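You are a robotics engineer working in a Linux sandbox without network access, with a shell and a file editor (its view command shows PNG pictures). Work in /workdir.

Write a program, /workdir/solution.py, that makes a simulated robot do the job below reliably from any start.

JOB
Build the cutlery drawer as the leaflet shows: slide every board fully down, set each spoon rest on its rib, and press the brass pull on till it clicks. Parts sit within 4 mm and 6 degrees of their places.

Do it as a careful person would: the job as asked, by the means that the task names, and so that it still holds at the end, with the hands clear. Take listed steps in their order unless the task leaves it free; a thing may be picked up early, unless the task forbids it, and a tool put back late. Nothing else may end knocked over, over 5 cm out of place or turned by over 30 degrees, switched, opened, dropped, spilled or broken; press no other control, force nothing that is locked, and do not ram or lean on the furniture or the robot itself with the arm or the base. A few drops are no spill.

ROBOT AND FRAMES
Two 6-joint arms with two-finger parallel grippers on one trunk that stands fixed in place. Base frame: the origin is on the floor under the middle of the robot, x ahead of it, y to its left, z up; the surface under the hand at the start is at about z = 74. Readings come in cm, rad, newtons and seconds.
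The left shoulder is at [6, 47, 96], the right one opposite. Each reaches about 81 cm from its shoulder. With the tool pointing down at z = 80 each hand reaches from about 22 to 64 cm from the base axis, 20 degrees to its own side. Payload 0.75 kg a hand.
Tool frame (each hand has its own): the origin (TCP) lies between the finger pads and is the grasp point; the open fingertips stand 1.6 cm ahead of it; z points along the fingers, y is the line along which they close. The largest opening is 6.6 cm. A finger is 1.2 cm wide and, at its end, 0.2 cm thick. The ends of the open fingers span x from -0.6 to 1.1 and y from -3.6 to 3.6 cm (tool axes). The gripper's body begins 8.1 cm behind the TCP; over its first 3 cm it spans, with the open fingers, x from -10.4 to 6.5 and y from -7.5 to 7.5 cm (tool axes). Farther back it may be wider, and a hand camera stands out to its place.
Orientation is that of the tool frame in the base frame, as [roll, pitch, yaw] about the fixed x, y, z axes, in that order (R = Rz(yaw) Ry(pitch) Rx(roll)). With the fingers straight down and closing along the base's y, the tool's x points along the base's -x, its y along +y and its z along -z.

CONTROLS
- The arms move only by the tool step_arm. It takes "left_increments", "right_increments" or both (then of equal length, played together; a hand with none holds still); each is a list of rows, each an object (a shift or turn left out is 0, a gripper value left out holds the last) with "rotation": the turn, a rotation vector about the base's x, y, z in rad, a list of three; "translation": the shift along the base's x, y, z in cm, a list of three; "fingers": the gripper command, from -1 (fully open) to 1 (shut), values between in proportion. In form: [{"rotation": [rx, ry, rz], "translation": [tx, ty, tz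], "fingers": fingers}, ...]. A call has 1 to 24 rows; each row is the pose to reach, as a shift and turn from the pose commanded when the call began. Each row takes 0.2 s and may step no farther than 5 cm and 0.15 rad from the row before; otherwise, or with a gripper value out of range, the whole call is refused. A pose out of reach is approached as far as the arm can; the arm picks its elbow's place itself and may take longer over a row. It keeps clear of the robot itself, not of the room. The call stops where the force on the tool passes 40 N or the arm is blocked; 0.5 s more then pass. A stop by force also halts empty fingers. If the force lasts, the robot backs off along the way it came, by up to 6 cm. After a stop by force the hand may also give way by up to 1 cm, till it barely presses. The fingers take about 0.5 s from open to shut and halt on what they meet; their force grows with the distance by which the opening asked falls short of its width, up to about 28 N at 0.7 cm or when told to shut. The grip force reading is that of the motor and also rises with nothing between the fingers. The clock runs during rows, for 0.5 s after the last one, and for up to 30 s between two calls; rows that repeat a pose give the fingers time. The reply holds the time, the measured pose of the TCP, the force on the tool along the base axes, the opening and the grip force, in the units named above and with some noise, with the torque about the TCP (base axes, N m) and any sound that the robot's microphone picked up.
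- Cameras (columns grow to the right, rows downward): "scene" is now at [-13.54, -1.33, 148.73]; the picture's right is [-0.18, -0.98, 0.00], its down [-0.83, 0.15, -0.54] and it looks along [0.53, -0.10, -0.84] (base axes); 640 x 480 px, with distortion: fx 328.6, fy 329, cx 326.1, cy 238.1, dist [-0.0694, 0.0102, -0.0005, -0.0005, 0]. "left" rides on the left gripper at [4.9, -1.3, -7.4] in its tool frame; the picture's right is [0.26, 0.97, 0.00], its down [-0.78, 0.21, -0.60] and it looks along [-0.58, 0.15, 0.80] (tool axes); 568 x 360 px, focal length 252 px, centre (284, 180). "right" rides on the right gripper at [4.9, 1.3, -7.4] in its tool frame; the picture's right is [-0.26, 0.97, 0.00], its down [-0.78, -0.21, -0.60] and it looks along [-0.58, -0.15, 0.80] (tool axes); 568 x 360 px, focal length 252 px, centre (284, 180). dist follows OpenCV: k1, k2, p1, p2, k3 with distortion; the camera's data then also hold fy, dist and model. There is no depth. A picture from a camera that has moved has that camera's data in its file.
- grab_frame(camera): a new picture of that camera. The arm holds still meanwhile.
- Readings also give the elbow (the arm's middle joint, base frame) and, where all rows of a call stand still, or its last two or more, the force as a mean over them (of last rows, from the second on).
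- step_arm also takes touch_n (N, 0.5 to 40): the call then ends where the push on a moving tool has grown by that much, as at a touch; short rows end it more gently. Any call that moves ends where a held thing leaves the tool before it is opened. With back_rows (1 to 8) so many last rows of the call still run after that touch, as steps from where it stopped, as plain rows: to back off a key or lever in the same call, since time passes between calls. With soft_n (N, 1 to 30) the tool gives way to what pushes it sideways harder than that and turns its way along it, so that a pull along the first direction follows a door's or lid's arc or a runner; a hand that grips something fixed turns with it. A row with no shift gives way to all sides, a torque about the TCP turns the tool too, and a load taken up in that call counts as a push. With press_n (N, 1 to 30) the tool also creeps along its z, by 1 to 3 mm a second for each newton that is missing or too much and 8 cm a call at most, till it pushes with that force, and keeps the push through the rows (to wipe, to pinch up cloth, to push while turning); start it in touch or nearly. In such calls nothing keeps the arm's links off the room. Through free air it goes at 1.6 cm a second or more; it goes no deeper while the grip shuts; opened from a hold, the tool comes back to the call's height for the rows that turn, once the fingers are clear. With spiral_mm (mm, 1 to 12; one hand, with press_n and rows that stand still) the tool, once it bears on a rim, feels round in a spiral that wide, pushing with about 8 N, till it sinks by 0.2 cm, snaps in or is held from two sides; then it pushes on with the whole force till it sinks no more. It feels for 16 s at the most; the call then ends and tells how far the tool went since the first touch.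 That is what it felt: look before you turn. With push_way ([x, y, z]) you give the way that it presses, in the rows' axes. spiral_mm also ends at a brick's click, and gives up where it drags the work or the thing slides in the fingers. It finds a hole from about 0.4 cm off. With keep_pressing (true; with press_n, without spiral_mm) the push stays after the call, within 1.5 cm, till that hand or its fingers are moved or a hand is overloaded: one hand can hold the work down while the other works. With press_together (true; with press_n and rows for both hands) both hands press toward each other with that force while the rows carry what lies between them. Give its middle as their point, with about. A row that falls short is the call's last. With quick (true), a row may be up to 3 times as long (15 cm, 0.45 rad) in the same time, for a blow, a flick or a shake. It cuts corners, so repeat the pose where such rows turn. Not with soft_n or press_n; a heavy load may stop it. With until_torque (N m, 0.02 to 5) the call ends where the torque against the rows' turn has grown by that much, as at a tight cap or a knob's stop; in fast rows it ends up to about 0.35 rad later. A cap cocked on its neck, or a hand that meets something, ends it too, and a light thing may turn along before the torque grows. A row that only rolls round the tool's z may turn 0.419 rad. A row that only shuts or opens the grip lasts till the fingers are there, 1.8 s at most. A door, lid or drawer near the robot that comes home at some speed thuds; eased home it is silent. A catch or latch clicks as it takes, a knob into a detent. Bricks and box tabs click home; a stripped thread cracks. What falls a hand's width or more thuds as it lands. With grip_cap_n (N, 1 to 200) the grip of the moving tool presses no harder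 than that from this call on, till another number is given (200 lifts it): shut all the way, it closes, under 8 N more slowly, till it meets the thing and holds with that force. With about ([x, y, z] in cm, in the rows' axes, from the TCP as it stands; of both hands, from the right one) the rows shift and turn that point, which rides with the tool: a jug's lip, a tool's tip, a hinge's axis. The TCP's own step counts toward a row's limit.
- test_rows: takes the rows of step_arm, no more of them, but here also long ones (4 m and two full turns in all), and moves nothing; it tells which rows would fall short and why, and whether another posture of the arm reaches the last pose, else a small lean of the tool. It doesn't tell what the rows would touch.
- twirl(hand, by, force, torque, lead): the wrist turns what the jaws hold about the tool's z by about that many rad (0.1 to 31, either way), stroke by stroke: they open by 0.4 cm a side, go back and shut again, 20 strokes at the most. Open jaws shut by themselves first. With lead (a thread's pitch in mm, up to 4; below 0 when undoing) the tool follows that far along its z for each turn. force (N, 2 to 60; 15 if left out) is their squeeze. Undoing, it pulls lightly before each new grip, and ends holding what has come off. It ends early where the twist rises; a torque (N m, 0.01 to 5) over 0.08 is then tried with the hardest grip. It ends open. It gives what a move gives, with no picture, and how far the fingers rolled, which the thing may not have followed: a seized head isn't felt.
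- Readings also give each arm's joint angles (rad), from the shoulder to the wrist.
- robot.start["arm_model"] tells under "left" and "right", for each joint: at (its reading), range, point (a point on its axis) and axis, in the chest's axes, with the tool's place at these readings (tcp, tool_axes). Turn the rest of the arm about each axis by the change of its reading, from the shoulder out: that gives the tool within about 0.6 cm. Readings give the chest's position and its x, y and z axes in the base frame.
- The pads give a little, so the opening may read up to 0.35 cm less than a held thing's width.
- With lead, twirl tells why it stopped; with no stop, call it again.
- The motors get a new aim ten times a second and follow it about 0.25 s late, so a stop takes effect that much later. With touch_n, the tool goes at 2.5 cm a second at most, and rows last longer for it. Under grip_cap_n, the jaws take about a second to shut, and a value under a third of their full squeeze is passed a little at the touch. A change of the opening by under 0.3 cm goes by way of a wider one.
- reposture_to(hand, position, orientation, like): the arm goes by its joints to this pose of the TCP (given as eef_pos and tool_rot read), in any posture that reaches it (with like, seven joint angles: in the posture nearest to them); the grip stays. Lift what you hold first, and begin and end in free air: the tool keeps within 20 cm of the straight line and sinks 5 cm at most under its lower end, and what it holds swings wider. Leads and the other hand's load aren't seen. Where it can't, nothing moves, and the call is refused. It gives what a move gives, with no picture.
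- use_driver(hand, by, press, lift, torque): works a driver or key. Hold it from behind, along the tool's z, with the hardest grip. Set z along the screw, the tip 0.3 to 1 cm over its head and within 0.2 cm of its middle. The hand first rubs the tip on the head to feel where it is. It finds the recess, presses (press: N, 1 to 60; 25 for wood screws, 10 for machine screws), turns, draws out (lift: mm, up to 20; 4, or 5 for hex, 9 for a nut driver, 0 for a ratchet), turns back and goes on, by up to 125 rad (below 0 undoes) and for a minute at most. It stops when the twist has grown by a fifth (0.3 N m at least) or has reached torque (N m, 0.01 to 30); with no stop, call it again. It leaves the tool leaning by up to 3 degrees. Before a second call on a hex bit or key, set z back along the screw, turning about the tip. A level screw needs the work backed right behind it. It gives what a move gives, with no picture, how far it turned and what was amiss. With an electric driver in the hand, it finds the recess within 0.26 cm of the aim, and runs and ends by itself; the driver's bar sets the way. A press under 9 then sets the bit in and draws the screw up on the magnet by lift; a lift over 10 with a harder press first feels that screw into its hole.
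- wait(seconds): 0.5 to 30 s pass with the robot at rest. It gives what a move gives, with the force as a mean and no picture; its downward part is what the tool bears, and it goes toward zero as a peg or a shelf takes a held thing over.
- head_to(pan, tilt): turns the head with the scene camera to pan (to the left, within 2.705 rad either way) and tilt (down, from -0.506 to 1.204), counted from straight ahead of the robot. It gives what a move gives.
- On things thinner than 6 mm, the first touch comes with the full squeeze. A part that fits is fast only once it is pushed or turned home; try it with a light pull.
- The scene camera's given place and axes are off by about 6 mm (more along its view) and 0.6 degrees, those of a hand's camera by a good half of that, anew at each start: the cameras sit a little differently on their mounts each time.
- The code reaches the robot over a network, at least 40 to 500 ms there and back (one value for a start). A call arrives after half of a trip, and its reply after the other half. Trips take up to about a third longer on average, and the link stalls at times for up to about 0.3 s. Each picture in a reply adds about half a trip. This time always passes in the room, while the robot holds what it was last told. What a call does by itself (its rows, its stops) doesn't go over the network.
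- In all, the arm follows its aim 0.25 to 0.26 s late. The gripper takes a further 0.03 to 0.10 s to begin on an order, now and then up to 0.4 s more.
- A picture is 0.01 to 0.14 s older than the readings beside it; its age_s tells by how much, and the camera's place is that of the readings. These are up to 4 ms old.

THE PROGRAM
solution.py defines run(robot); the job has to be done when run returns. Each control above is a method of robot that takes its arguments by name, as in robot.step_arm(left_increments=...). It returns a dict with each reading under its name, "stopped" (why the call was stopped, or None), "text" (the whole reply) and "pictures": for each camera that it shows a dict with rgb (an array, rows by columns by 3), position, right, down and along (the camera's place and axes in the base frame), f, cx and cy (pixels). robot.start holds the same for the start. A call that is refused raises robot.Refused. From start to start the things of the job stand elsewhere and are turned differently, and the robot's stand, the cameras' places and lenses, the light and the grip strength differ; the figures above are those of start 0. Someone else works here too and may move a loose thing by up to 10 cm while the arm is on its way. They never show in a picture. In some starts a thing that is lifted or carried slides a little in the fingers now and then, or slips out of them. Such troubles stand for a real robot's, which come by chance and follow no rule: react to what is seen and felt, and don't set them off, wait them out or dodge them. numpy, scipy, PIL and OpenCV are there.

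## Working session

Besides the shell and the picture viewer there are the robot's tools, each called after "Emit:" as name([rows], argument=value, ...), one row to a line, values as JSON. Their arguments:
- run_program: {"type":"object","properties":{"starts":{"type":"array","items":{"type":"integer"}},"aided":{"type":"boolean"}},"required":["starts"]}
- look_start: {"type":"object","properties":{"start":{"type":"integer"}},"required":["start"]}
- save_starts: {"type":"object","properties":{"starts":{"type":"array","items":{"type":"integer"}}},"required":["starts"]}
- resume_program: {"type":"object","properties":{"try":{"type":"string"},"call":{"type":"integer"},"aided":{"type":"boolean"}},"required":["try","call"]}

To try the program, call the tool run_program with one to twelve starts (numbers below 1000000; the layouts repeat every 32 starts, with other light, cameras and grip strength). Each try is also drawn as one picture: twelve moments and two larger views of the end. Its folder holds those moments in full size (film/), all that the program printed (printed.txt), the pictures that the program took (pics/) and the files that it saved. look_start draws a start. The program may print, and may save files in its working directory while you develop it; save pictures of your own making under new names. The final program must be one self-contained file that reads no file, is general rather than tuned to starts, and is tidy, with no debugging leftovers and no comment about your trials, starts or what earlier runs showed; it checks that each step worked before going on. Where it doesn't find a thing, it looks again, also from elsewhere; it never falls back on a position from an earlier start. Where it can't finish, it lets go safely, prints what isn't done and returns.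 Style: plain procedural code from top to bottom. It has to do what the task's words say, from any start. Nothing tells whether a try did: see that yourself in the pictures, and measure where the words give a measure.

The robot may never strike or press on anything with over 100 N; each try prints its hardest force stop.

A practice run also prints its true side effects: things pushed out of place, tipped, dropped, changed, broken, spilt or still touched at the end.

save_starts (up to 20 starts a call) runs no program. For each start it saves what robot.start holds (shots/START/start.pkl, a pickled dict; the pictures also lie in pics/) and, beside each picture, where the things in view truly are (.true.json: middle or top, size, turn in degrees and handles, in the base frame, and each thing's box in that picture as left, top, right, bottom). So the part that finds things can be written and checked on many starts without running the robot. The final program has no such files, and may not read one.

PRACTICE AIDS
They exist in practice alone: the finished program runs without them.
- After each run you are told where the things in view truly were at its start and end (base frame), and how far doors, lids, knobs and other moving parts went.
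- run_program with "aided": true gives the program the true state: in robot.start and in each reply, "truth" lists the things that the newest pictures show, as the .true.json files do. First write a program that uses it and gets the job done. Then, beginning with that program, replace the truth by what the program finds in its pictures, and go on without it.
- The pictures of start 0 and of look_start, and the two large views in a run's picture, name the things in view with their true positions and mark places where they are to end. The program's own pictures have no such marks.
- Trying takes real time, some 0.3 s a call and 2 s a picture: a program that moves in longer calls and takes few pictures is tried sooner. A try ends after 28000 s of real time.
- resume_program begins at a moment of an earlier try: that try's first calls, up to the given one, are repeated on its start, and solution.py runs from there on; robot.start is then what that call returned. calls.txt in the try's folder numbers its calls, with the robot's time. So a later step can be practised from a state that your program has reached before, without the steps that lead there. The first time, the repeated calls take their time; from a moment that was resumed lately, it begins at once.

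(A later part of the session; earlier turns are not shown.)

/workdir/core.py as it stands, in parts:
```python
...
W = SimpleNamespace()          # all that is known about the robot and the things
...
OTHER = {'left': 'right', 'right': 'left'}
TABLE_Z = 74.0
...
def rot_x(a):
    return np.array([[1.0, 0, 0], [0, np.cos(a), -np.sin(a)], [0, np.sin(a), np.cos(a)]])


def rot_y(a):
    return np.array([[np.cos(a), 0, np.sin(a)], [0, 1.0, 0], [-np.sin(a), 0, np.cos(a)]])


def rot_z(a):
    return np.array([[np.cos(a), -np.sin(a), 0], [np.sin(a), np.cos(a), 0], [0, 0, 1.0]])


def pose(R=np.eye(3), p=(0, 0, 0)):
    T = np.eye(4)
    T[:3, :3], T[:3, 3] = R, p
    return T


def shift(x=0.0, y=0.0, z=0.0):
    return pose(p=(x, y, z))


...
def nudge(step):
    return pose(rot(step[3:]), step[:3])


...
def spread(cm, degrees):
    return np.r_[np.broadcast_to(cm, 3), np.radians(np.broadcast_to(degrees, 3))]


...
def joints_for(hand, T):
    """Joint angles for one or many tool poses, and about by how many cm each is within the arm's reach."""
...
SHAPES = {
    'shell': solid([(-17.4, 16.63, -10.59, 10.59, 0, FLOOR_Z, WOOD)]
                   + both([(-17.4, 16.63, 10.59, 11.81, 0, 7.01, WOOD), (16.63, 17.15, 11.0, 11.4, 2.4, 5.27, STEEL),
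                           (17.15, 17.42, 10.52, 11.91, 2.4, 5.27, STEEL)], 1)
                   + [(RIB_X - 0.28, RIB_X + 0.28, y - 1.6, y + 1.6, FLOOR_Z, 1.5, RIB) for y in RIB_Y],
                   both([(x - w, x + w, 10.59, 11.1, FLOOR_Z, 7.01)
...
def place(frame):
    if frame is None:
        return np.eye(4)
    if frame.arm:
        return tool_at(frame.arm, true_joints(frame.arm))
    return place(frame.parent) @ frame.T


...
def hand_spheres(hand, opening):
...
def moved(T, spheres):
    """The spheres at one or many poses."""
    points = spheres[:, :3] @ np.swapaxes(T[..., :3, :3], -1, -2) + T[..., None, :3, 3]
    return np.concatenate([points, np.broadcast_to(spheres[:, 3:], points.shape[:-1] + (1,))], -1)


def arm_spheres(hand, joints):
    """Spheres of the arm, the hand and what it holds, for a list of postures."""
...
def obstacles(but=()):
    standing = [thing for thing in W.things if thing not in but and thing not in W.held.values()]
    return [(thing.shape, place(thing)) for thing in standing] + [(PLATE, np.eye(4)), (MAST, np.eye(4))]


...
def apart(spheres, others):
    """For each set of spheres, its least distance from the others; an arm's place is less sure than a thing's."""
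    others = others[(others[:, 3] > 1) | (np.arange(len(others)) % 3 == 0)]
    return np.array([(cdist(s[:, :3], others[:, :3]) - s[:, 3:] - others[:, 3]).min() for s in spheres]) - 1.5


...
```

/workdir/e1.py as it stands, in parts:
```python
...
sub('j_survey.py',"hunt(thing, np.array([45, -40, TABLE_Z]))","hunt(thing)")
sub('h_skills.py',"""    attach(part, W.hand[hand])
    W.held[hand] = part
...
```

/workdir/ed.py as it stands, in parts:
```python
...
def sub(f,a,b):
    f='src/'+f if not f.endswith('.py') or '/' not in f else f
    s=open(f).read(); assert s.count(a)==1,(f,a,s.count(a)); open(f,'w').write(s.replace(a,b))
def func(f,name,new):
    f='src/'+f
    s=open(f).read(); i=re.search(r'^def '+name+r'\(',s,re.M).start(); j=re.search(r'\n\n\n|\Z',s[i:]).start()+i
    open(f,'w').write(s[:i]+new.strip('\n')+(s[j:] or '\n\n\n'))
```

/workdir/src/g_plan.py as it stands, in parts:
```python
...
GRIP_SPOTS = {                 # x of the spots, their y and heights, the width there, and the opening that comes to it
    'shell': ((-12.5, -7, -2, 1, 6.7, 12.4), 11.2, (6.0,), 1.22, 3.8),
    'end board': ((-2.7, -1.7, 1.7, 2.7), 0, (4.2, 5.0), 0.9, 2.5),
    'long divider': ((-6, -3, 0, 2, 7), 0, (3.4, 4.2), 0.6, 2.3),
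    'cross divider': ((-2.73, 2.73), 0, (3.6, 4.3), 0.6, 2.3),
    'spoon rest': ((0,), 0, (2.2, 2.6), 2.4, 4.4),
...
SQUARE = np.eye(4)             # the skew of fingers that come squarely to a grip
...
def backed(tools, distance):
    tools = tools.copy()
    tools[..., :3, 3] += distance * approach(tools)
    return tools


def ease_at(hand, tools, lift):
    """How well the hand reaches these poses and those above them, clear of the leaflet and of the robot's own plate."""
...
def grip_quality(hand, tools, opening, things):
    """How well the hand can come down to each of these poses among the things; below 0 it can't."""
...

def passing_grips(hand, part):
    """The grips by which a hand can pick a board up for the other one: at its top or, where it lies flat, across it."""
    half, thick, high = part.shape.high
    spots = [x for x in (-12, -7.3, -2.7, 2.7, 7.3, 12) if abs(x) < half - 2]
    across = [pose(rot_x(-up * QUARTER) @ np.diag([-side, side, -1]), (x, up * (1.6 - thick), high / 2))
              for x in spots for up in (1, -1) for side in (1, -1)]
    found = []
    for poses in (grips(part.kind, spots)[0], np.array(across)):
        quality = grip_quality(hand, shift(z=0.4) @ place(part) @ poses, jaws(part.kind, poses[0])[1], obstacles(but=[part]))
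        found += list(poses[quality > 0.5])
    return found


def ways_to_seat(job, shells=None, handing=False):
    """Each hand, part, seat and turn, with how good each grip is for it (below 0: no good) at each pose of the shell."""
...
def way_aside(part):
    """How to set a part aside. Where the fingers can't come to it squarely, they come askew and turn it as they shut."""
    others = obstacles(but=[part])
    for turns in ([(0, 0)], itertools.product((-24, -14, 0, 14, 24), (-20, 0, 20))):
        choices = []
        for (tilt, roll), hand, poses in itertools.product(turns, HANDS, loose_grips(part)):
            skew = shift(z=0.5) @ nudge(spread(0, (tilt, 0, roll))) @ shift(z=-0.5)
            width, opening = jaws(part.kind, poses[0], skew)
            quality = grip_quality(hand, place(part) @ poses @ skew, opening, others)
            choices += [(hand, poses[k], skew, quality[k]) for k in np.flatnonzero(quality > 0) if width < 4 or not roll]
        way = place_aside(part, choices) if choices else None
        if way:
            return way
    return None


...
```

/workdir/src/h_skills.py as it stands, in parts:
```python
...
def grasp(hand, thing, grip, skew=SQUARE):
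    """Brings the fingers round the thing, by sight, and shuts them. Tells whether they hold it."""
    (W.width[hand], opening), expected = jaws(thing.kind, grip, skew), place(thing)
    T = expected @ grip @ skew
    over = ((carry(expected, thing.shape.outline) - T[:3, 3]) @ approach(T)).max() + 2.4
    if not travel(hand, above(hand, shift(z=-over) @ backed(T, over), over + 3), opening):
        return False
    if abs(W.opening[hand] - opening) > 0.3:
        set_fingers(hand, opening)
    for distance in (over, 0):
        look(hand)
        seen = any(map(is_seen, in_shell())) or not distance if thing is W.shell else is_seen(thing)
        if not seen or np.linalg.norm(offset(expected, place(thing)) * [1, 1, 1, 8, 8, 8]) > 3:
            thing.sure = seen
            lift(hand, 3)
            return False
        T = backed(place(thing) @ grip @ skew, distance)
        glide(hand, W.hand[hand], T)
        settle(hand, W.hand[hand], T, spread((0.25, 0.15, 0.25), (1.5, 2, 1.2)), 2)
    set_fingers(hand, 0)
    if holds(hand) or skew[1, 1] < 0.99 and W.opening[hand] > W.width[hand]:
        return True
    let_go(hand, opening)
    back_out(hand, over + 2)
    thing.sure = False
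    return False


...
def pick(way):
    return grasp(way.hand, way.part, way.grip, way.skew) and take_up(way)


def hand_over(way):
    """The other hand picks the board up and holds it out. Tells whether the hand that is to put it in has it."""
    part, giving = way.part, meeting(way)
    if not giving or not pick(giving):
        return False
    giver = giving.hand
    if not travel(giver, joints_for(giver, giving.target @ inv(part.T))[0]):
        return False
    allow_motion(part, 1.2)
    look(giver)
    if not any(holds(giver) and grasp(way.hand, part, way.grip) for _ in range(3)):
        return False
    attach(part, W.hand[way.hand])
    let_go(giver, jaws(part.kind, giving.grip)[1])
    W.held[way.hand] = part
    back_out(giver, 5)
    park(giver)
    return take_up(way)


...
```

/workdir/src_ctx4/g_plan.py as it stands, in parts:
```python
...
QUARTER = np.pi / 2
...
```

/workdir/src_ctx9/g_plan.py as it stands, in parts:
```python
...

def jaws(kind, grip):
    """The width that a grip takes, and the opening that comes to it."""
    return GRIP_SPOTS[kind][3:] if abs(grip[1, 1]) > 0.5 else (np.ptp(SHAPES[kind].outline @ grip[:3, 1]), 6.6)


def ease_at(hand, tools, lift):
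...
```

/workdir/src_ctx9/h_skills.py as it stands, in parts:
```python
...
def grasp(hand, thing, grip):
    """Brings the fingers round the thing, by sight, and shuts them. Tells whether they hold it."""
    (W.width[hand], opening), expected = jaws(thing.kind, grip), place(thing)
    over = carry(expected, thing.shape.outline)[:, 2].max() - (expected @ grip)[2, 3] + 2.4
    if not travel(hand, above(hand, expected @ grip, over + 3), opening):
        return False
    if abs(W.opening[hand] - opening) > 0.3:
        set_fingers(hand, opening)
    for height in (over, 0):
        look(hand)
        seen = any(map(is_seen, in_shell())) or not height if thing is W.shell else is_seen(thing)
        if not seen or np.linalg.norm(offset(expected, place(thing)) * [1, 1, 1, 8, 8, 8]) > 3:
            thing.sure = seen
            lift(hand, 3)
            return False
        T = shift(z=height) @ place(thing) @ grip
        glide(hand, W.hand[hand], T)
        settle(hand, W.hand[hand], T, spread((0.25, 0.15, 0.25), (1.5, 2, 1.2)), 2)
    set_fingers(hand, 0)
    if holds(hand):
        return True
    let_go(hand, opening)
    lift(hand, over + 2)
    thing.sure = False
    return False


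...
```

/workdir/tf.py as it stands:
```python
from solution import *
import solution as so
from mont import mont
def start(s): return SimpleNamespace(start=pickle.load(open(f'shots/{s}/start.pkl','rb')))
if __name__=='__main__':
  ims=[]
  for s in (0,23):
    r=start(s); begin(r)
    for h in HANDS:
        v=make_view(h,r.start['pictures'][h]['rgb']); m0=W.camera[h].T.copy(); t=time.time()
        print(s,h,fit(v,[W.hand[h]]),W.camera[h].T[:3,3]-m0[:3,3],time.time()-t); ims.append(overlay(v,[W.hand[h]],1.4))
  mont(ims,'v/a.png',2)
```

```bash
cd /workdir; cat > /tmp/e3.py <<'E'
from ed import *
func('g_plan.py','jaws','''
def jaws(kind, grip):
    """The width that a grip takes, and the opening that comes to it."""
    return GRIP_SPOTS[kind][3:] if abs(grip[1, 1]) > 0.5 else (np.ptp(SHAPES[kind].outline @ grip[:3, 1]), 6.6)
''')
sub('g_plan.py',"skew = shift(z=0.5) @ nudge(spread(0, (tilt, 0, roll))) @ shift(z=-0.5)\n            width, opening = jaws(part.kind, poses[0], skew)","skew = shift(z=0.8) @ nudge(spread(0, (tilt, 0, roll))) @ shift(z=-0.8)\n            width, opening = jaws(part.kind, poses[0])")
sub('h_skills.py',"jaws(thing.kind, grip, skew)","jaws(thing.kind, grip)")
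func('g_plan.py','grips','''
def grips(kind, spots=None, leans=range(-36, 37, 9)):
    """Tool poses in the thing's frame, and what speaks against each."""
    spots, (_, y, heights, _, _) = spots or GRIP_SPOTS[kind][0], GRIP_SPOTS[kind]
    choices = list(itertools.product(spots, (y, -y) if kind == 'shell' else (y,), heights, (1, -1), leans))
    poses = [pose(rot_y(np.radians(lean)) @ np.diag([-side, side, -1]), (x, y, z + 1.6 * np.cos(np.radians(lean)) - 1.6))
             for x, y, z, side, lean in choices]
    droop = 0.25 if kind == 'front' else 0.08
    return np.array(poses), np.array([(lean / 27) ** 2 + droop * abs(x) + 2 * (z - heights[0]) for x, _, z, _, lean in choices])
''')
func('g_plan.py','passing_grips','''
def passing_grips(hand, part):
    """The grips by which a hand can pick a board up for the other one: at its top or, where it lies flat, across it."""
    half, thick, high = part.shape.high
    spots = [x for x in (-12, -8.2, -2.7, 2.7, 8.2, 12) if abs(x) < half - 2]
    pinches = np.array([grip for grip in grips(part.kind, spots, range(-56, 57, 8))[0] if grip[0, 3] * grip[0, 2] < -2])
    spans = np.array([pose(rot_x(-up * QUARTER) @ np.diag([-side, side, -1]), (x, up * (1.6 - thick), high / 2))
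                      for x in spots for up in (1, -1) for side in (1, -1)])
    found = []
    for poses, spare in ((pinches, 0), (spans, 0.4)):
        tools = shift(z=spare) @ place(part) @ poses
        found += list(poses[grip_quality(hand, tools, jaws(part.kind, poses[0])[1], obstacles(but=[part])) > 0.5])
    return found
''')
func('g_plan.py','meeting','''
def meeting(part, taker, taking):
    """A grip for the other hand, and a pose in the air at which it can hold a board out to the hand that takes it so."""
    giver, opening, options = OTHER[taker], GRIP_SPOTS[part.kind][4], []
    spots = W.random.uniform((26, -18, TABLE_Z + 11, -np.pi, -0.9), (46, 18, TABLE_Z + 26, np.pi, 0.9), (2000, 5))
    poses = np.array([pose(rot_z(yaw) @ rot_x(roll), (x, y, z)) for x, y, z, yaw, roll in spots])
    ease = grip_quality(taker, poses @ taking, opening, obstacles(but=[part]))
    poses, ease = poses[ease > 1], ease[ease > 1]
    for grip in passing_grips(giver, part):
        spheres = moved(grip[None], hand_spheres(giver, jaws(part.kind, grip)[1]))
        gap, tools = apart(spheres, moved(taking, hand_spheres(taker, opening)))[0], poses @ grip
        least = np.where(tools[:, 2, 2] < -0.4, np.minimum(ease_at(giver, tools, 3.5), ease), -1)
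        values = np.minimum(least, 5) + 2 * min(gap, 2) - 0.25 * abs(grip[0, 3]) - grip[2, 3] + 2 * poses[:, 2, 2]
        options += [(values[k], grip, poses[k]) for k in np.argsort(-values)[:4] if least[k] > 1 and gap > 0]
    for _, grip, T in sorted(options, key=lambda option: -option[0])[:40]:
        going, coming = [arm_spheres(hand, [joints_for(hand, backed(tool, distance))[0] for distance in (0, 2.5, 5, 8)])
                         for hand, tool in ((giver, T @ grip), (taker, T @ taking))]
        if min(apart(coming, going[0]).min(), apart(going[:3], coming[0]).min()) > 0:
            return SimpleNamespace(part=part, hand=giver, grip=grip, skew=SQUARE, target=T)
    return None
''')
sub('h_skills.py','''    part, giving = way.part, meeting(way)
    if not giving or not pick(giving):
        return False
''','''    part, giving = way.part, None
    for k in np.argsort(-way.values[0])[:min(24, (way.values > 0).sum())]:
        if not giving:
            way.grip, giving = way.grips[k], meeting(part, way.hand, way.grips[k])
    if not giving or not pick(giving):
        return False
''')
E
python /tmp/e3.py && ./mk.sh && (OMP_NUM_THREADS=1 python sim.py 23 > o1.txt 2>&1 & OMP_NUM_THREADS=1 python sim.py 16 > o2.txt 2>&1; wait); cat o1.txt o2.txt
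```

```text
23 OK El6.9 <5:34,-7,-89> H Er3.9 Ll6.9 Ll6.6 Ll6.4 Cr6.8 Cr5.3 rr7.0 rr6.9 rr5.4 aside(r) <3:32,-8,-89> rr5.0 <3:34,-6,-89> Fr7.0 Pr7.0 32s
16 OK El6.7 <31:42,-3,129> El6.9 Ll6.4 Ll6.4 Ll6.4 Cr6.8 Cr6.7 rr7.0 rr7.0 rr6.1 aside(F) <33:43,-4,-71> rr7.6 Fr7.0 Pr7.0 18s
```

```bash
cd /workdir; (OMP_NUM_THREADS=1 python sim.py $(seq 32 47) > o1.txt 2>&1 & OMP_NUM_THREADS=1 python sim.py $(seq 48 63) > o2.txt 2>&1; wait); cat o1.txt o2.txt
```

```text
32 OK El6.9 <24:40,-4,-25> El6.9 Ll6.9 Ll6.6 Ll5.9 Cr6.8 Cr5.1 rr7.0 rr7.0 rr6.1 aside(r) <8:40,-11,-20> rr7.3 Fr6.5 Pr6.5 28s
33 OK El6.9 <27:40,1,-18> El6.5 Ll7.0 Ll6.9 Ll6.6 Cr6.7 <5:39,-3,-8> Cr4.8 rr7.0 rr7.0 rr6.5 aside(r) rr6.3 aside(P) <14:44,-3,-68> Fr7.0 Pr7.0 24s
34 OK El6.9 <24:44,-4,153> El6.9 Ll6.4 Ll6.3 Ll5.8 Cr6.8 Cr6.8 rr7.0 rr6.1 aside(r) <25:36,-6,-87> rr7.4 aside(r) rr6.7 Fr7.0 Pr7.0 35s
35 OK El6.9 <4:34,-6,-84> H Er3.9 Ll6.9 Ll6.6 Ll6.4 Cr6.8 Cr6.8 rr7.0 rr6.3 rr5.4 <23:46,-8,166> rr7.0 Fr6.7 Pr7.0 31s
36 OK El6.9 <24:44,-5,151> El6.9 Ll6.4 Ll6.2 <7:42,-6,121> Ll6.1 Cr6.8 Cr5.2 rr7.0 rr7.0 rr6.1 rr5.0 Fr5.5 Pr6.0 21s
37 OK El6.9 <25:43,-5,152> El6.9 Ll6.4 Ll6.3 Ll5.8 Cr6.8 Cr6.8 rr7.0 rr6.6 <10:39,-7,107> rr7.0 rr7.0 Fr4.8 aside(P) Pr4.0 19s
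38 OK El6.9 <7:42,-2,158> aside(P) aside(r) <26:35,-6,-77> El6.9 Ll6.9 Ll6.6 Ll6.5 Cr6.8 <15:41,-10,-22> Cr5.3 rr7.0 rr7.0 rr7.0 aside(r) rr6.4 Fr6.5 Pr6.4 51s
39 OK El6.9 <23:43,-5,155> El6.9 Ll6.4 Ll6.3 <36:41,-6,-30> Ll6.6 Cr6.8 Cr5.3 rr7.0 rr7.0 rr7.0 <6:40,-11,-20> rr7.0 Fr6.5 Pr5.7 20s
40 OK El6.7 <26:45,-4,-35> El6.9 Ll6.3 Ll6.3 Ll6.1 Cr6.7 <31:40,-8,115> Cr5.3 rr7.0 rr7.0 rr6.1 aside(r) rr6.6 Fr5.8 Pr6.0 22s
41 OK El6.9 <19:43,-8,160> El6.9 Ll6.3 <34:41,-3,-35> Ll6.8 Ll6.6 Cr6.8 <5:41,-7,-25> Cr5.3 rr7.0 rr7.0 rr7.0 aside(r) rr5.8 Fr6.5 Pr6.3 31s
42 OK El6.9 <26:44,-4,152> El6.9 Ll6.4 Ll6.3 Ll5.8 Cr6.8 <35:40,-11,-18> Cr5.3 rr7.0 rr7.0 rr7.0 rr6.1 Fr6.5 Pr5.1 15s
43 OK El6.2 <27:43,-5,149> El6.9 Ll6.4 Ll6.3 Ll5.8 Cr6.8 <34:39,-10,-16> Cr5.3 rr7.0 rr5.9 aside(r) rr7.1 aside(r) rr7.1 Fr6.5 Pr6.1 37s
44 OK El6.9 <27:44,-5,151> El6.9 Ll6.4 Ll6.3 <6:43,-6,126> Ll6.1 Cr6.8 Cr6.8 rr7.0 rr7.0 rr6.5 aside(r) <34:42,-3,-69> rr6.9 Fr7.0 Pr7.0 29s
45 OK El6.9 <24:43,-5,151> El6.9 Ll6.4 Ll6.3 <36:40,-6,-24> Ll6.6 Cr6.8 Cr5.3 rr7.0 rr7.0 rr7.0 <5:40,-10,-19> rr6.6 Fr6.5 Pr6.3 21s
46 OK El6.9 <23:43,-4,155> El6.9 Ll6.5 Ll6.3 Ll5.8 Cr6.8 <37:40,-5,-25> Cr5.3 rr7.0 rr6.1 rr5.9 <6:41,-10,-25> rr5.5 Fr6.5 Pr6.5 16s
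47 OK El6.9 <6:37,4,3> El5.1 Ll7.0 Ll7.0 Ll6.6 Cr6.3 Cr3.9 rr7.0 rr7.0 rr6.3 aside(r) <13:44,1,33> rr7.0 <24:45,-2,-82> Fr7.0 Pr7.0 14s
48 OK El6.7 <31:42,-3,129> El6.9 Ll6.4 Ll6.4 Ll6.4 Cr6.8 Cr6.7 rr7.0 rr7.0 rr6.1 aside(F) <33:44,-5,-71> rr6.7 Fr7.0 Pr7.0 18s
49 OK El6.9 <36:34,-5,-82> El6.9 Ll6.9 Ll6.6 Ll6.6 Cr6.8 <16:40,-10,-22> Cr5.3 rr7.0 rr7.0 rr7.0 aside(r) rr7.5 Fr6.5 Pr5.3 24s
50 OK El6.9 <24:43,-4,150> El6.9 Ll6.4 Ll6.3 Ll5.8 Cr6.8 <34:39,-11,-15> Cr5.3 rr7.0 rr7.0 rr6.9 rr6.1 Fr6.5 Pr6.2 13s
51 OK El6.9 <36:47,-4,-41> El6.9 Ll6.3 Ll6.0 Ll6.0 Cr6.7 <5:45,-6,-21> Cr4.7 rr7.0 rr7.0 rr6.4 aside(r) <6:40,-8,-16> rr6.5 Fr5.6 Pr6.0 24s
52 OK El6.6 <32:43,-4,154> El6.9 Ll6.4 Ll6.3 <25:33,-6,-86> Ll6.4 Cr6.8 <17:39,-10,-16> Cr5.3 rr7.0 rr7.0 rr7.0 aside(r) rr6.7 Fr6.5 Pr5.2 32s
53 OK El6.9 <14:41,-3,-36> H Er3.8 Ll6.6 Ll6.6 Ll6.4 Cr6.8 <5:41,-7,-26> Cr5.3 rr7.0 rr7.0 rr7.0 <4:39,-4,-11> rr6.1 <16:42,-3,-81> Fr7.0 Pr7.0 25s
54 OK El6.9 <26:43,-5,143> El6.9 Ll6.4 Ll6.3 Ll5.8 Cr6.8 <31:38,-5,-2> Cr4.8 rr7.0 rr7.0 rr7.0 rr7.0 <10:41,-3,-42> Fr6.9 Pr6.9 16s
55 OK El6.9 <5:34,-7,-89> H Er3.9 Ll6.9 Ll6.6 Ll6.4 Cr6.8 Cr5.3 rr7.0 rr6.9 rr5.4 aside(r) <3:32,-8,-89> rr4.8 <3:34,-6,-89> Fr7.0 Pr7.0 32s
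56 OK El5.9 <26:43,-6,131> El6.9 Ll6.1 Ll6.1 Ll5.8 Cr6.8 <32:41,-10,-24> Cr5.3 rr7.0 rr7.0 rr7.0 rr6.5 Fr6.5 Pr6.5 14s
57 OK El6.9 <6:40,-0,162> aside(r) <36:41,-2,-33> El6.9 Ll6.9 Ll6.6 Ll6.4 Cr6.8 <5:41,-6,-23> Cr5.3 rr7.0 rr7.0 <34:49,-6,132> rr7.0 aside(r) rr6.6 Fr6.1 Pr6.0 37s
58 OK El6.9 <6:38,4,175> aside(r) aside(r) <25:38,-3,-65> El6.9 Ll6.9 Ll6.6 Ll6.6 Cr6.8 Cr6.8 rr7.0 rr6.1 <28:42,-3,160> rr7.0 rr6.0 Fr5.7 Pr5.7 36s
59 OK El6.8 <27:46,-6,138> El6.9 Ll5.9 <33:44,-7,-22> Ll6.4 Ll6.0 Cr6.8 Cr4.8 rr7.0 rr7.0 aside(r) rr7.8 aside(r) <37:49,-9,158> rr7.3 Fr6.4 Pr7.0 43s
60 OK El6.9 <25:43,-5,152> El6.9 Ll6.4 Ll6.3 Ll5.8 Cr6.8 <36:40,-8,-23> Cr5.3 rr7.0 rr7.0 rr7.0 rr6.1 Fr6.5 Pr6.4 14s
61 OK El6.9 <34:34,-6,-87> El6.9 Ll6.9 Ll6.6 Ll6.4 Cr6.8 <17:41,-10,-22> Cr5.3 rr7.0 rr7.0 aside(r) rr7.0 aside(r) rr7.2 Fr6.5 Pr4.8 38s
62 OK El6.9 <6:42,-2,160> H Er2.9 Ll6.7 Ll6.4 Ll5.8 Cr6.8 Cr6.8 rr7.0 rr6.0 <27:37,-3,-70> rr6.8 rr5.8 <5:33,-1,-85> Fr7.0 Pr7.0 22s
63 OK El6.9 <23:37,-2,-78> El6.9 Ll6.9 Ll6.9 Ll6.6 Cr6.8 <23:37,-5,-178> Cr5.3 rr7.0 rr6.5 rr4.6 <31:40,-2,-43> rr7.0 Fr6.9 Pr6.2 13s
```

Emit:
run_program(starts=[167,171,173,174,176,180,182,183,184,186,188,191], aided=true)

```text
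start 167: the program ran to its end; ended at 1826 s after 834 calls; force stops 0; side effects: none; picture: runs/034_start167/film.png
truly, at the start (base frame, cm): drawer shell middle [34.8, -0.8, 77.5], turned -100.0 degrees; grooved end board middle [39.5, 36.5, 77.6], turned -90.0 degrees; grooved end board middle [39.5, 32.5, 77.6], turned -90.0 degrees; long divider middle [39.5, 28.5, 77.0], turned 0.0 degrees; long divider middle [39.5, 24.7, 77.0], turned 0.0 degrees; long divider middle [39.5, 20.9, 77.0], turned 0.0 degrees; cross divider middle [42.5, -30.0, 77.0], turned -90.0 degrees; cross divider middle [42.5, -33.8, 77.0], turned -90.0 degrees; spoon rest middle [35.1, -56.5, 75.3], turned -173.0 degrees; spoon rest middle [55.3, -47.6, 75.3], turned -76.0 degrees; spoon rest middle [29.9, -49.9, 75.3], turned -121.0 degrees; spoon rest middle [48.2, -47.6, 75.3], turned 18.0 degrees; drawer front middle [42.5, -38.5, 78.8], turned -90.0 degrees; edge pull middle [29.2, -24.7, 74.8], turned -26.0 degrees; drawer leaflet middle [76.0, -2.7, 87.3], turned -88.0 degrees
truly, at the end (base frame, cm): drawer shell middle [40.9, -9.4, 77.5], turned -23.0 degrees; grooved end board middle [26.1, -3.2, 77.9], turned -23.0 degrees; grooved end board middle [54.8, -15.4, 77.9], turned 157.0 degrees; long divider middle [38.3, -14.3, 77.3], turned -23.0 degrees; long divider middle [40.5, -9.3, 77.3], turned -23.0 degrees; long divider middle [42.6, -4.3, 77.3], turned -23.0 degrees; cross divider middle [44.3, -10.9, 77.3], turned -23.0 degrees; cross divider middle [49.4, -13.1, 77.3], turned -23.0 degrees; spoon rest middle [29.0, -13.3, 76.2], turned 157.0 degrees; spoon rest middle [35.4, 1.8, 76.2], turned -23.0 degrees; spoon rest middle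 [33.3, -3.2, 76.2], turned -23.0 degrees; spoon rest middle [31.1, -8.3, 76.2], turned -23.0 degrees; drawer front middle [57.4, -16.4, 78.3], turned -23.0 degrees; edge pull middle [58.7, -17.0, 81.6], turned -23.0 degrees
The drawer is built.

start 171: the program ran to its end; ended at 1816 s after 854 calls; force stops 0; side effects: none; picture: runs/034_start171/film.png
truly, at the start (base frame, cm): drawer shell middle [41.4, -7.0, 77.5], turned 19.0 degrees; grooved end board middle [39.5, 36.5, 77.6], turned -90.0 degrees; grooved end board middle [39.5, 32.5, 77.6], turned -90.0 degrees; long divider middle [39.5, 28.5, 77.0], turned 0.0 degrees; long divider middle [39.5, 24.7, 77.0], turned 0.0 degrees; long divider middle [39.5, 20.9, 77.0], turned 0.0 degrees; cross divider middle [42.5, -30.0, 77.0], turned -90.0 degrees; cross divider middle [42.5, -33.8, 77.0], turned -90.0 degrees; spoon rest middle [22.6, -46.0, 75.3], turned -26.0 degrees; spoon rest middle [42.0, -48.6, 75.3], turned 138.0 degrees; spoon rest middle [64.4, -32.2, 75.3], turned 158.0 degrees; spoon rest middle [49.4, -44.3, 75.3], turned -76.0 degrees; drawer front middle [42.5, -38.5, 78.8], turned -90.0 degrees; edge pull middle [33.8, -48.3, 74.8], turned 94.0 degrees; drawer leaflet middle [76.1, -4.5, 87.3], turned -91.0 degrees
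truly, at the end (base frame, cm): drawer shell middle [40.1, -11.1, 77.5], turned -15.0 degrees; grooved end board middle [54.7, -15.0, 77.9], turned 165.0 degrees; grooved end board middle [24.7, -6.9, 77.9], turned -15.0 degrees; long divider middle [38.3, -16.2, 77.3], turned -15.0 degrees; long divider middle [39.7, -11.0, 77.3], turned -15.0 degrees; long divider middle [41.1, -5.7, 77.3], turned -15.0 degrees; cross divider middle [43.8, -12.1, 77.3], turned -15.0 degrees; cross divider middle [49.0, -13.5, 77.3], turned -15.0 degrees; spoon rest middle [33.2, -0.6, 76.2], turned 165.0 degrees; spoon rest middle [28.9, -16.4, 76.2], turned -16.0 degrees; spoon rest middle [30.3, -11.2, 76.2], turned -15.0 degrees; spoon rest middle [31.7, -6.0, 76.2], turned 165.0 degrees; drawer front middle [57.4, -15.7, 78.3], turned -15.0 degrees; edge pull middle [58.8, -16.1, 81.6], turned -15.0 degrees
The drawer is built.

start 173: the program ran to its end; ended at 1910 s after 839 calls; force stops 0; side effects: none; picture: runs/034_start173/film.png
truly, at the start (base frame, cm): drawer shell middle [44.0, -3.1, 77.5], turned -94.0 degrees; grooved end board middle [39.5, 36.5, 77.6], turned -90.0 degrees; grooved end board middle [39.5, 32.5, 77.6], turned -90.0 degrees; long divider middle [39.5, 28.5, 77.0], turned 0.0 degrees; long divider middle [39.5, 24.7, 77.0], turned 0.0 degrees; long divider middle [39.5, 20.9, 77.0], turned 0.0 degrees; cross divider middle [42.5, -30.0, 77.0], turned -90.0 degrees; cross divider middle [42.5, -33.8, 77.0], turned -90.0 degrees; spoon rest middle [24.2, -49.1, 75.3], turned -110.0 degrees; spoon rest middle [51.5, -47.7, 75.3], turned -92.0 degrees; spoon rest middle [38.8, -46.5, 75.3], turned -168.0 degrees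; spoon rest middle [32.8, -43.6, 75.3], turned -170.0 degrees; drawer front middle [42.5, -38.5, 78.8], turned -90.0 degrees; edge pull middle [37.4, -56.9, 74.8], turned 149.0 degrees; drawer leaflet middle [74.2, -10.7, 87.3], turned -82.0 degrees
truly, at the end (base frame, cm): drawer shell middle [41.0, -10.1, 77.5], turned -23.0 degrees; grooved end board middle [26.4, -3.8, 77.9], turned -23.0 degrees; grooved end board middle [55.0, -16.1, 77.9], turned 157.0 degrees; long divider middle [38.6, -15.0, 77.3], turned -23.0 degrees; long divider middle [40.7, -10.0, 77.3], turned -23.0 degrees; long divider middle [42.8, -4.9, 77.3], turned -23.0 degrees; cross divider middle [44.5, -11.6, 77.3], turned -23.0 degrees; cross divider middle [49.6, -13.8, 77.3], turned -23.0 degrees; spoon rest middle [24.2, -49.1, 75.3], turned -110.0 degrees; spoon rest middle [31.3, -8.9, 76.2], turned -23.0 degrees; spoon rest middle [29.2, -13.9, 76.2], turned 157.0 degrees; spoon rest middle [33.4, -4.0, 76.2], turned 157.0 degrees; drawer front middle [42.5, -38.5, 78.8], turned -90.0 degrees; edge pull middle [37.4, -56.9, 74.8], turned 149.0 degrees
Not done: 1 x spoon rest, 1 x front, 1 x pull

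start 174: the program ran to its end; ended at 1858 s after 813 calls; force stops 0; side effects: none; picture: runs/034_start174/film.png
truly, at the start (base frame, cm): drawer shell middle [37.2, -2.6, 77.5], turned -95.0 degrees; grooved end board middle [39.5, 36.5, 77.6], turned -90.0 degrees; grooved end board middle [39.5, 32.5, 77.6], turned -90.0 degrees; long divider middle [39.5, 28.5, 77.0], turned 0.0 degrees; long divider middle [39.5, 24.7, 77.0], turned 0.0 degrees; long divider middle [39.5, 20.9, 77.0], turned 0.0 degrees; cross divider middle [42.5, -30.0, 77.0], turned -90.0 degrees; cross divider middle [42.5, -33.8, 77.0], turned -90.0 degrees; spoon rest middle [33.3, -25.0, 75.3], turned -117.0 degrees; spoon rest middle [66.6, -36.0, 75.3], turned 86.0 degrees; spoon rest middle [48.8, -45.6, 75.3], turned 99.0 degrees; spoon rest middle [58.8, -17.9, 75.3], turned -23.0 degrees; drawer front middle [42.5, -38.5, 78.8], turned -90.0 degrees; edge pull middle [40.2, -53.6, 74.8], turned -28.0 degrees; drawer leaflet middle [75.8, -2.4, 87.3], turned -84.0 degrees
truly, at the end (base frame, cm): drawer shell middle [34.2, -6.2, 77.5], turned -81.0 degrees; grooved end board middle [31.8, 9.6, 77.9], turned -81.0 degrees; grooved end board middle [36.6, -21.2, 77.9], turned 99.0 degrees; long divider middle [28.8, -6.6, 77.3], turned -81.0 degrees; long divider middle [34.2, -5.8, 77.3], turned -81.0 degrees; long divider middle [39.6, -5.0, 77.3], turned -81.0 degrees; cross divider middle [34.8, -10.0, 77.3], turned -81.0 degrees; cross divider middle [35.7, -15.4, 77.3], turned -81.0 degrees; spoon rest middle [40.9, 4.4, 76.2], turned 99.0 degrees; spoon rest middle [24.8, 1.9, 76.2], turned -81.0 degrees; spoon rest middle [30.1,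 2.7, 76.2], turned -81.0 degrees; spoon rest middle [35.6, 3.5, 76.2], turned -82.0 degrees; drawer front middle [37.1, -23.9, 78.3], turned -81.0 degrees; edge pull middle [37.4, -25.3, 81.6], turned -81.0 degrees
The drawer is built.

start 176: the program ran to its end; ended at 1854 s after 831 calls; force stops 0; side effects: none; picture: runs/034_start176/film.png
truly, at the start (base frame, cm): drawer shell middle [55.1, -2.0, 77.5], turned -81.0 degrees; grooved end board middle [49.5, 36.5, 77.6], turned -90.0 degrees; grooved end board middle [49.5, 32.5, 77.6], turned -90.0 degrees; long divider middle [49.5, 28.5, 77.0], turned 0.0 degrees; long divider middle [49.5, 24.7, 77.0], turned 0.0 degrees; long divider middle [49.5, 20.9, 77.0], turned 0.0 degrees; cross divider middle [52.5, -30.0, 77.0], turned -90.0 degrees; cross divider middle [52.5, -33.8, 77.0], turned -90.0 degrees; spoon rest middle [36.7, -24.8, 75.3], turned 1.0 degrees; spoon rest middle [35.7, -51.2, 75.3], turned 51.0 degrees; spoon rest middle [58.4, -53.7, 75.3], turned -103.0 degrees; spoon rest middle [37.5, -43.2, 75.3], turned -56.0 degrees; drawer front middle [57.6, -47.0, 76.0], turned -91.0 degrees; edge pull middle [47.3, -52.4, 74.8], turned -64.0 degrees
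truly, at the end (base frame, cm): drawer shell middle [45.3, -5.5, 77.5], turned 147.0 degrees; grooved end board middle [58.7, -14.1, 77.9], turned 147.0 degrees; grooved end board middle [32.6, 2.8, 77.9], turned -33.0 degrees; long divider middle [42.7, -10.2, 77.3], turned 147.0 degrees; long divider middle [45.7, -5.6, 77.3], turned 147.0 degrees; long divider middle [48.6, -1.1, 77.3], turned 147.0 degrees; cross divider middle [42.1, -3.3, 77.3], turned 147.0 degrees; cross divider middle [37.5, -0.4, 77.3], turned -33.0 degrees; spoon rest middle [54.7, -8.3, 76.2], turned 147.0 degrees; spoon rest middle [57.7, -3.7, 76.2], turned 147.0 degrees; spoon rest middle [48.8, -17.3, 76.2], turned 147.0 degrees; spoon rest middle [51.8, -12.7, 76.2], turned 147.0 degrees; drawer front middle [30.3, 4.3, 78.3], turned 147.0 degrees; edge pull middle [29.0, 5.1, 81.6], turned 147.0 degrees
The drawer is built.

start 180: the program ran to its end; ended at 1890 s after 759 calls; force stops 0; side effects: none; picture: runs/034_start180/film.png
truly, at the start (base frame, cm): drawer shell middle [41.4, -2.5, 77.5], turned -1.0 degrees; grooved end board middle [39.5, 36.5, 77.6], turned -90.0 degrees; grooved end board middle [39.5, 32.5, 77.6], turned -90.0 degrees; long divider middle [39.5, 28.5, 77.0], turned 0.0 degrees; long divider middle [39.5, 24.7, 77.0], turned 0.0 degrees; long divider middle [39.5, 20.9, 77.0], turned 0.0 degrees; cross divider middle [42.5, -30.0, 77.0], turned -90.0 degrees; cross divider middle [42.5, -33.8, 77.0], turned -90.0 degrees; spoon rest middle [36.8, -61.6, 75.3], turned -46.0 degrees; spoon rest middle [44.2, -51.1, 75.3], turned 154.0 degrees; spoon rest middle [64.0, -24.8, 75.3], turned -165.0 degrees; spoon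 rest middle [60.9, -46.5, 75.3], turned -142.0 degrees; drawer front middle [42.5, -38.5, 78.8], turned -90.0 degrees; edge pull middle [37.3, -54.4, 74.8], turned -118.0 degrees; drawer leaflet middle [73.8, 2.6, 87.3], turned -100.0 degrees
truly, at the end (base frame, cm): drawer shell middle [44.5, -5.4, 77.5], turned 173.0 degrees; grooved end board middle [60.4, -7.4, 77.9], turned 173.0 degrees; grooved end board middle [29.5, -3.4, 77.9], turned -7.0 degrees; long divider middle [44.2, -10.8, 77.3], turned 173.0 degrees; long divider middle [44.9, -5.4, 77.3], turned 173.0 degrees; long divider middle [45.7, 0.0, 77.3], turned 173.0 degrees; cross divider middle [40.8, -4.8, 77.3], turned 173.0 degrees; cross divider middle [35.3, -4.1, 77.3], turned -7.0 degrees; spoon rest middle [54.2, -3.8, 76.2], turned -7.0 degrees; spoon rest middle [53.5, -9.1, 76.2], turned 173.0 degrees; spoon rest middle [54.9, 1.5, 76.2], turned 173.0 degrees; spoon rest middle [52.8, -14.6, 76.2], turned -7.0 degrees; drawer front middle [26.7, -3.0, 78.3], turned 173.0 degrees; edge pull middle [25.3, -2.9, 81.6], turned 173.0 degrees
The drawer is built.

start 182: the program ran to its end; ended at 2090 s after 940 calls; force stops 0; side effects: none; picture: runs/034_start182/film.png
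truly, at the start (base frame, cm): drawer shell middle [36.6, -2.0, 77.5], turned -97.0 degrees; grooved end board middle [39.5, 36.5, 77.6], turned -90.0 degrees; grooved end board middle [39.5, 32.5, 77.6], turned -90.0 degrees; long divider middle [39.5, 28.5, 77.0], turned 0.0 degrees; long divider middle [39.5, 24.7, 77.0], turned 0.0 degrees; long divider middle [39.5, 20.9, 77.0], turned 0.0 degrees; cross divider middle [42.5, -30.0, 77.0], turned -90.0 degrees; cross divider middle [42.5, -33.8, 77.0], turned -90.0 degrees; spoon rest middle [54.2, -48.1, 75.3], turned 81.0 degrees; spoon rest middle [53.1, -57.1, 75.3], turned 57.0 degrees; spoon rest middle [30.3, -53.3, 75.3], turned 61.0 degrees; spoon rest middle [56.4, -22.5, 75.3], turned -109.0 degrees; drawer front middle [42.5, -38.5, 78.8], turned -90.0 degrees; edge pull middle [30.6, -25.4, 74.8], turned -165.0 degrees; drawer leaflet middle [72.9, 4.8, 87.3], turned -91.0 degrees
truly, at the end (base frame, cm): drawer shell middle [45.3, -0.5, 77.5], turned -81.0 degrees; grooved end board middle [42.8, 15.3, 77.9], turned -81.0 degrees; grooved end board middle [47.8, -15.5, 77.9], turned 99.0 degrees; long divider middle [39.9, -0.9, 77.3], turned -81.0 degrees; long divider middle [45.3, 0.0, 77.3], turned -81.0 degrees; long divider middle [50.7, 0.7, 77.3], turned -81.0 degrees; cross divider middle [46.0, -4.2, 77.3], turned -81.0 degrees; cross divider middle [46.8, -9.7, 77.3], turned -81.0 degrees; spoon rest middle [52.0, 10.1, 76.2], turned -81.0 degrees; spoon rest middle [46.7, 9.2, 76.2], turned -81.0 degrees; spoon rest middle [41.3, 8.4, 76.2], turned -81.0 degrees; spoon rest middle [35.9, 7.5, 76.2], turned 99.0 degrees; drawer front middle [48.2, -18.2, 78.3], turned -81.0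 degrees; edge pull middle [48.5, -19.6, 81.6], turned -81.0 degrees
The drawer is built.

start 183: the program ran to its end; ended at 1727 s after 719 calls; force stops 0; side effects: none; picture: runs/034_start183/film.png
truly, at the start (base frame, cm): drawer shell middle [36.4, -2.6, 77.5], turned -99.0 degrees; grooved end board middle [39.5, 36.5, 77.6], turned -90.0 degrees; grooved end board middle [39.5, 32.5, 77.6], turned -90.0 degrees; long divider middle [39.5, 28.5, 77.0], turned 0.0 degrees; long divider middle [39.5, 24.7, 77.0], turned 0.0 degrees; long divider middle [39.5, 20.9, 77.0], turned 0.0 degrees; cross divider middle [42.5, -30.0, 77.0], turned -90.0 degrees; cross divider middle [42.5, -33.8, 77.0], turned -90.0 degrees; spoon rest middle [34.6, -48.2, 75.3], turned 27.0 degrees; spoon rest middle [66.0, -33.3, 75.3], turned 159.0 degrees; spoon rest middle [39.6, -58.7, 75.3], turned 109.0 degrees; spoon rest middle [56.1, -45.4, 75.3], turned 73.0 degrees; drawer front middle [42.5, -38.5, 78.8], turned -90.0 degrees; edge pull middle [25.5, -33.0, 75.8], turned -90.0 degrees; drawer leaflet middle [67.9, 2.1, 87.3], turned -95.0 degrees
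truly, at the end (base frame, cm): drawer shell middle [33.6, -6.5, 77.5], turned -84.0 degrees; grooved end board middle [31.8, 9.4, 77.9], turned -84.0 degrees; grooved end board middle [35.2, -21.6, 77.9], turned 96.0 degrees; long divider middle [28.1, -6.7, 77.3], turned -84.0 degrees; long divider middle [33.5, -6.1, 77.3], turned -84.0 degrees; long divider middle [38.9, -5.6, 77.3], turned -84.0 degrees; cross divider middle [33.9, -10.3, 77.3], turned -84.0 degrees; cross divider middle [34.5, -15.7, 77.3], turned -84.0 degrees; spoon rest middle [29.9, 2.6, 76.2], turned -83.0 degrees; spoon rest middle [40.8, 3.8, 76.2], turned -84.0 degrees; spoon rest middle [35.3, 3.2, 76.2], turned -84.0 degrees; spoon rest middle [24.5, 2.0, 76.2], turned 96.0 degrees; drawer front middle [35.4, -24.3, 78.3], turned -84.0 degrees; edge pull middle [35.6, -25.8, 81.6], turned -84.0 degrees
The drawer is built.

start 184: the program ran to its end; ended at 1749 s after 841 calls; force stops 0; side effects: none; picture: runs/034_start184/film.png
truly, at the start (base frame, cm): drawer shell middle [40.0, -0.1, 77.5], turned 6.0 degrees; grooved end board middle [39.5, 36.5, 77.6], turned -90.0 degrees; grooved end board middle [39.5, 32.5, 77.6], turned -90.0 degrees; long divider middle [39.5, 28.5, 77.0], turned 0.0 degrees; long divider middle [39.5, 24.7, 77.0], turned 0.0 degrees; long divider middle [39.5, 20.9, 77.0], turned 0.0 degrees; cross divider middle [42.5, -30.0, 77.0], turned -90.0 degrees; cross divider middle [42.5, -33.8, 77.0], turned -90.0 degrees; spoon rest middle [40.1, -56.7, 75.3], turned -51.0 degrees; spoon rest middle [53.1, -48.0, 75.3], turned -3.0 degrees; spoon rest middle [30.0, -55.5, 75.3], turned 57.0 degrees; spoon rest middle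 [44.4, -47.3, 75.3], turned 99.0 degrees; drawer front middle [42.5, -38.5, 78.8], turned -90.0 degrees; edge pull middle [35.6, -46.2, 74.8], turned 11.0 degrees; drawer leaflet middle [74.2, -4.1, 87.3], turned -81.0 degrees
truly, at the end (base frame, cm): drawer shell middle [40.2, -9.9, 77.5], turned -19.0 degrees; grooved end board middle [25.1, -4.7, 77.9], turned -19.0 degrees; grooved end board middle [54.5, -14.9, 77.9], turned 161.0 degrees; long divider middle [38.0, -14.9, 77.3], turned -19.0 degrees; long divider middle [39.8, -9.8, 77.3], turned -19.0 degrees; long divider middle [41.6, -4.7, 77.3], turned -19.0 degrees; cross divider middle [43.8, -11.2, 77.3], turned -19.0 degrees; cross divider middle [49.0, -13.0, 77.3], turned 161.0 degrees; spoon rest middle [30.4, -9.3, 76.2], turned 161.0 degrees; spoon rest middle [28.6, -14.4, 76.2], turned -19.0 degrees; spoon rest middle [34.1, 1.0, 76.2], turned 161.0 degrees; spoon rest middle [32.2, -4.3, 76.2], turned 161.0 degrees; drawer front middle [57.1, -15.7, 78.3], turned -19.0 degrees; edge pull middle [58.5, -16.2, 81.6], turned -19.0 degrees
The drawer is built.

start 186: the program ran to its end; ended at 2204 s after 1167 calls; force stops 0; side effects: none; picture: runs/034_start186/film.png
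truly, at the start (base frame, cm): drawer shell middle [42.2, 7.0, 77.5], turned 180.0 degrees; grooved end board middle [39.5, 36.5, 77.6], turned -90.0 degrees; grooved end board middle [39.5, 32.5, 77.6], turned -90.0 degrees; long divider middle [39.5, 28.5, 77.0], turned 0.0 degrees; long divider middle [39.5, 24.7, 77.0], turned 0.0 degrees; long divider middle [39.5, 20.9, 77.0], turned 0.0 degrees; cross divider middle [42.5, -30.0, 77.0], turned -90.0 degrees; cross divider middle [42.5, -33.8, 77.0], turned -90.0 degrees; spoon rest middle [26.5, -11.5, 75.3], turned 13.0 degrees; spoon rest middle [37.4, -11.4, 75.3], turned 143.0 degrees; spoon rest middle [28.4, -24.4, 75.3], turned -119.0 degrees; spoon rest middle [66.6, -45.2, 75.3], turned -71.0 degrees; drawer front middle [60.0, -27.7, 78.2], turned -174.0 degrees; edge pull middle [25.0, -42.4, 74.8], turned -95.0 degrees
truly, at the end (base frame, cm): drawer shell middle [44.2, 0.3, 77.5], turned 177.0 degrees; grooved end board middle [29.0, 1.1, 77.9], turned -3.0 degrees; grooved end board middle [60.1, -0.5, 77.9], turned 177.0 degrees; long divider middle [44.9, 5.8, 77.3], turned 177.0 degrees; long divider middle [44.6, 0.3, 77.3], turned 177.0 degrees; long divider middle [44.3, -5.1, 77.3], turned 177.0 degrees; cross divider middle [40.4, 0.5, 77.3], turned 177.0 degrees; cross divider middle [34.9, 0.8, 77.3], turned 177.0 degrees; spoon rest middle [53.4, -3.0, 76.2], turned -3.0 degrees; spoon rest middle [54.0, 8.1, 76.2], turned -3.0 degrees; spoon rest middle [53.7, 2.5, 76.2], turned -3.0 degrees; spoon rest middle [53.2, -8.2, 76.2], turned 178.0 degrees; drawer front middle [54.7, -27.4, 75.1], turned -164.0 degrees; edge pull middle [40.1, -53.5, 74.7], turned -105.0 degrees
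Not done: 1 x front, 1 x pull

start 188: the program ran to its end; ended at 1625 s after 778 calls; force stops 0; side effects: none; picture: runs/034_start188/film.png
truly, at the start (base frame, cm): drawer shell middle [46.0, -2.6, 77.5], turned -88.0 degrees; grooved end board middle [39.5, 36.5, 77.6], turned -90.0 degrees; grooved end board middle [39.5, 32.5, 77.6], turned -90.0 degrees; long divider middle [39.5, 28.5, 77.0], turned 0.0 degrees; long divider middle [39.5, 24.7, 77.0], turned 0.0 degrees; long divider middle [39.5, 20.9, 77.0], turned 0.0 degrees; cross divider middle [42.5, -30.0, 77.0], turned -90.0 degrees; cross divider middle [42.5, -33.8, 77.0], turned -90.0 degrees; spoon rest middle [27.3, -57.3, 75.3], turned -137.0 degrees; spoon rest middle [59.4, -25.3, 75.3], turned -121.0 degrees; spoon rest middle [45.8, -55.6, 75.3], turned -134.0 degrees; spoon rest middle [36.0, -52.7, 75.3], turned -24.0 degrees; drawer front middle [42.5, -38.5, 78.8], turned -90.0 degrees; edge pull middle [45.4, -45.4, 74.8], turned 169.0 degrees
truly, at the end (base frame, cm): drawer shell middle [35.2, -6.1, 77.5], turned -87.0 degrees; grooved end board middle [34.4, 9.9, 77.9], turned -87.0 degrees; grooved end board middle [35.9, -21.3, 77.9], turned 93.0 degrees; long divider middle [29.7, -6.0, 77.3], turned -87.0 degrees; long divider middle [35.2, -5.8, 77.3], turned -87.0 degrees; long divider middle [40.6, -5.5, 77.3], turned -87.0 degrees; cross divider middle [35.4, -9.9, 77.3], turned -87.0 degrees; cross divider middle [35.6, -15.4, 77.3], turned -87.0 degrees; spoon rest middle [43.0, 3.7, 76.2], turned 93.0 degrees; spoon rest middle [31.9, 3.2, 76.2], turned 93.0 degrees; spoon rest middle [37.6, 3.4, 76.2], turned 93.0 degrees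; spoon rest middle [26.5, 2.8, 76.2], turned 93.0 degrees; drawer front middle [36.2, -24.0, 78.3], turned -87.0 degrees; edge pull middle [36.3, -25.5, 81.6], turned -87.0 degrees
The drawer is built.

start 191: the program ran to its end; ended at 2014 s after 958 calls; force stops 1, the hardest at 40 N; side effects: none; picture: runs/034_start191/film.png
truly, at the start (base frame, cm): drawer shell middle [45.4, -2.4, 77.5], turned 172.0 degrees; grooved end board middle [44.5, 36.5, 77.6], turned -90.0 degrees; grooved end board middle [44.5, 32.5, 77.6], turned -90.0 degrees; long divider middle [44.5, 28.5, 77.0], turned 0.0 degrees; long divider middle [44.5, 24.7, 77.0], turned 0.0 degrees; long divider middle [44.5, 20.9, 77.0], turned 0.0 degrees; cross divider middle [47.5, -30.0, 77.0], turned -90.0 degrees; cross divider middle [47.5, -33.8, 77.0], turned -90.0 degrees; spoon rest middle [31.3, -54.7, 75.3], turned 123.0 degrees; spoon rest middle [46.7, -56.4, 75.3], turned 15.0 degrees; spoon rest middle [50.4, -21.7, 75.3], turned 21.0 degrees; spoon rest middle [33.9, -24.2, 75.3], turned -86.0 degrees; drawer front middle [47.5, -38.5, 78.8], turned -90.0 degrees; edge pull middle [37.5, -44.6, 74.8], turned 79.0 degrees
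truly, at the end (base frame, cm): drawer shell middle [41.4, -2.7, 77.5], turned -39.0 degrees; grooved end board middle [53.2, -12.3, 77.9], turned 141.0 degrees; grooved end board middle [28.9, 7.3, 77.9], turned -39.0 degrees; long divider middle [37.6, -6.8, 77.3], turned -39.0 degrees; long divider middle [41.1, -2.5, 77.3], turned -39.0 degrees; long divider middle [44.5, 1.7, 77.3], turned -39.0 degrees; cross divider middle [44.3, -5.2, 77.3], turned -39.0 degrees; cross divider middle [48.6, -8.6, 77.3], turned -39.0 degrees; spoon rest middle [39.3, 9.6, 76.2], turned -39.0 degrees; spoon rest middle [35.9, 5.3, 76.2], turned -39.0 degrees; spoon rest middle [28.9, -3.3, 76.2], turned -39.0 degrees; spoon rest middle [32.4, 1.1, 76.2], turned -38.0 degrees; drawer front middle [55.4, -13.9, 78.3], turned -39.0 degrees; edge pull middle [56.6, -14.9, 81.6], turned -39.0 degrees
The drawer is built.
```

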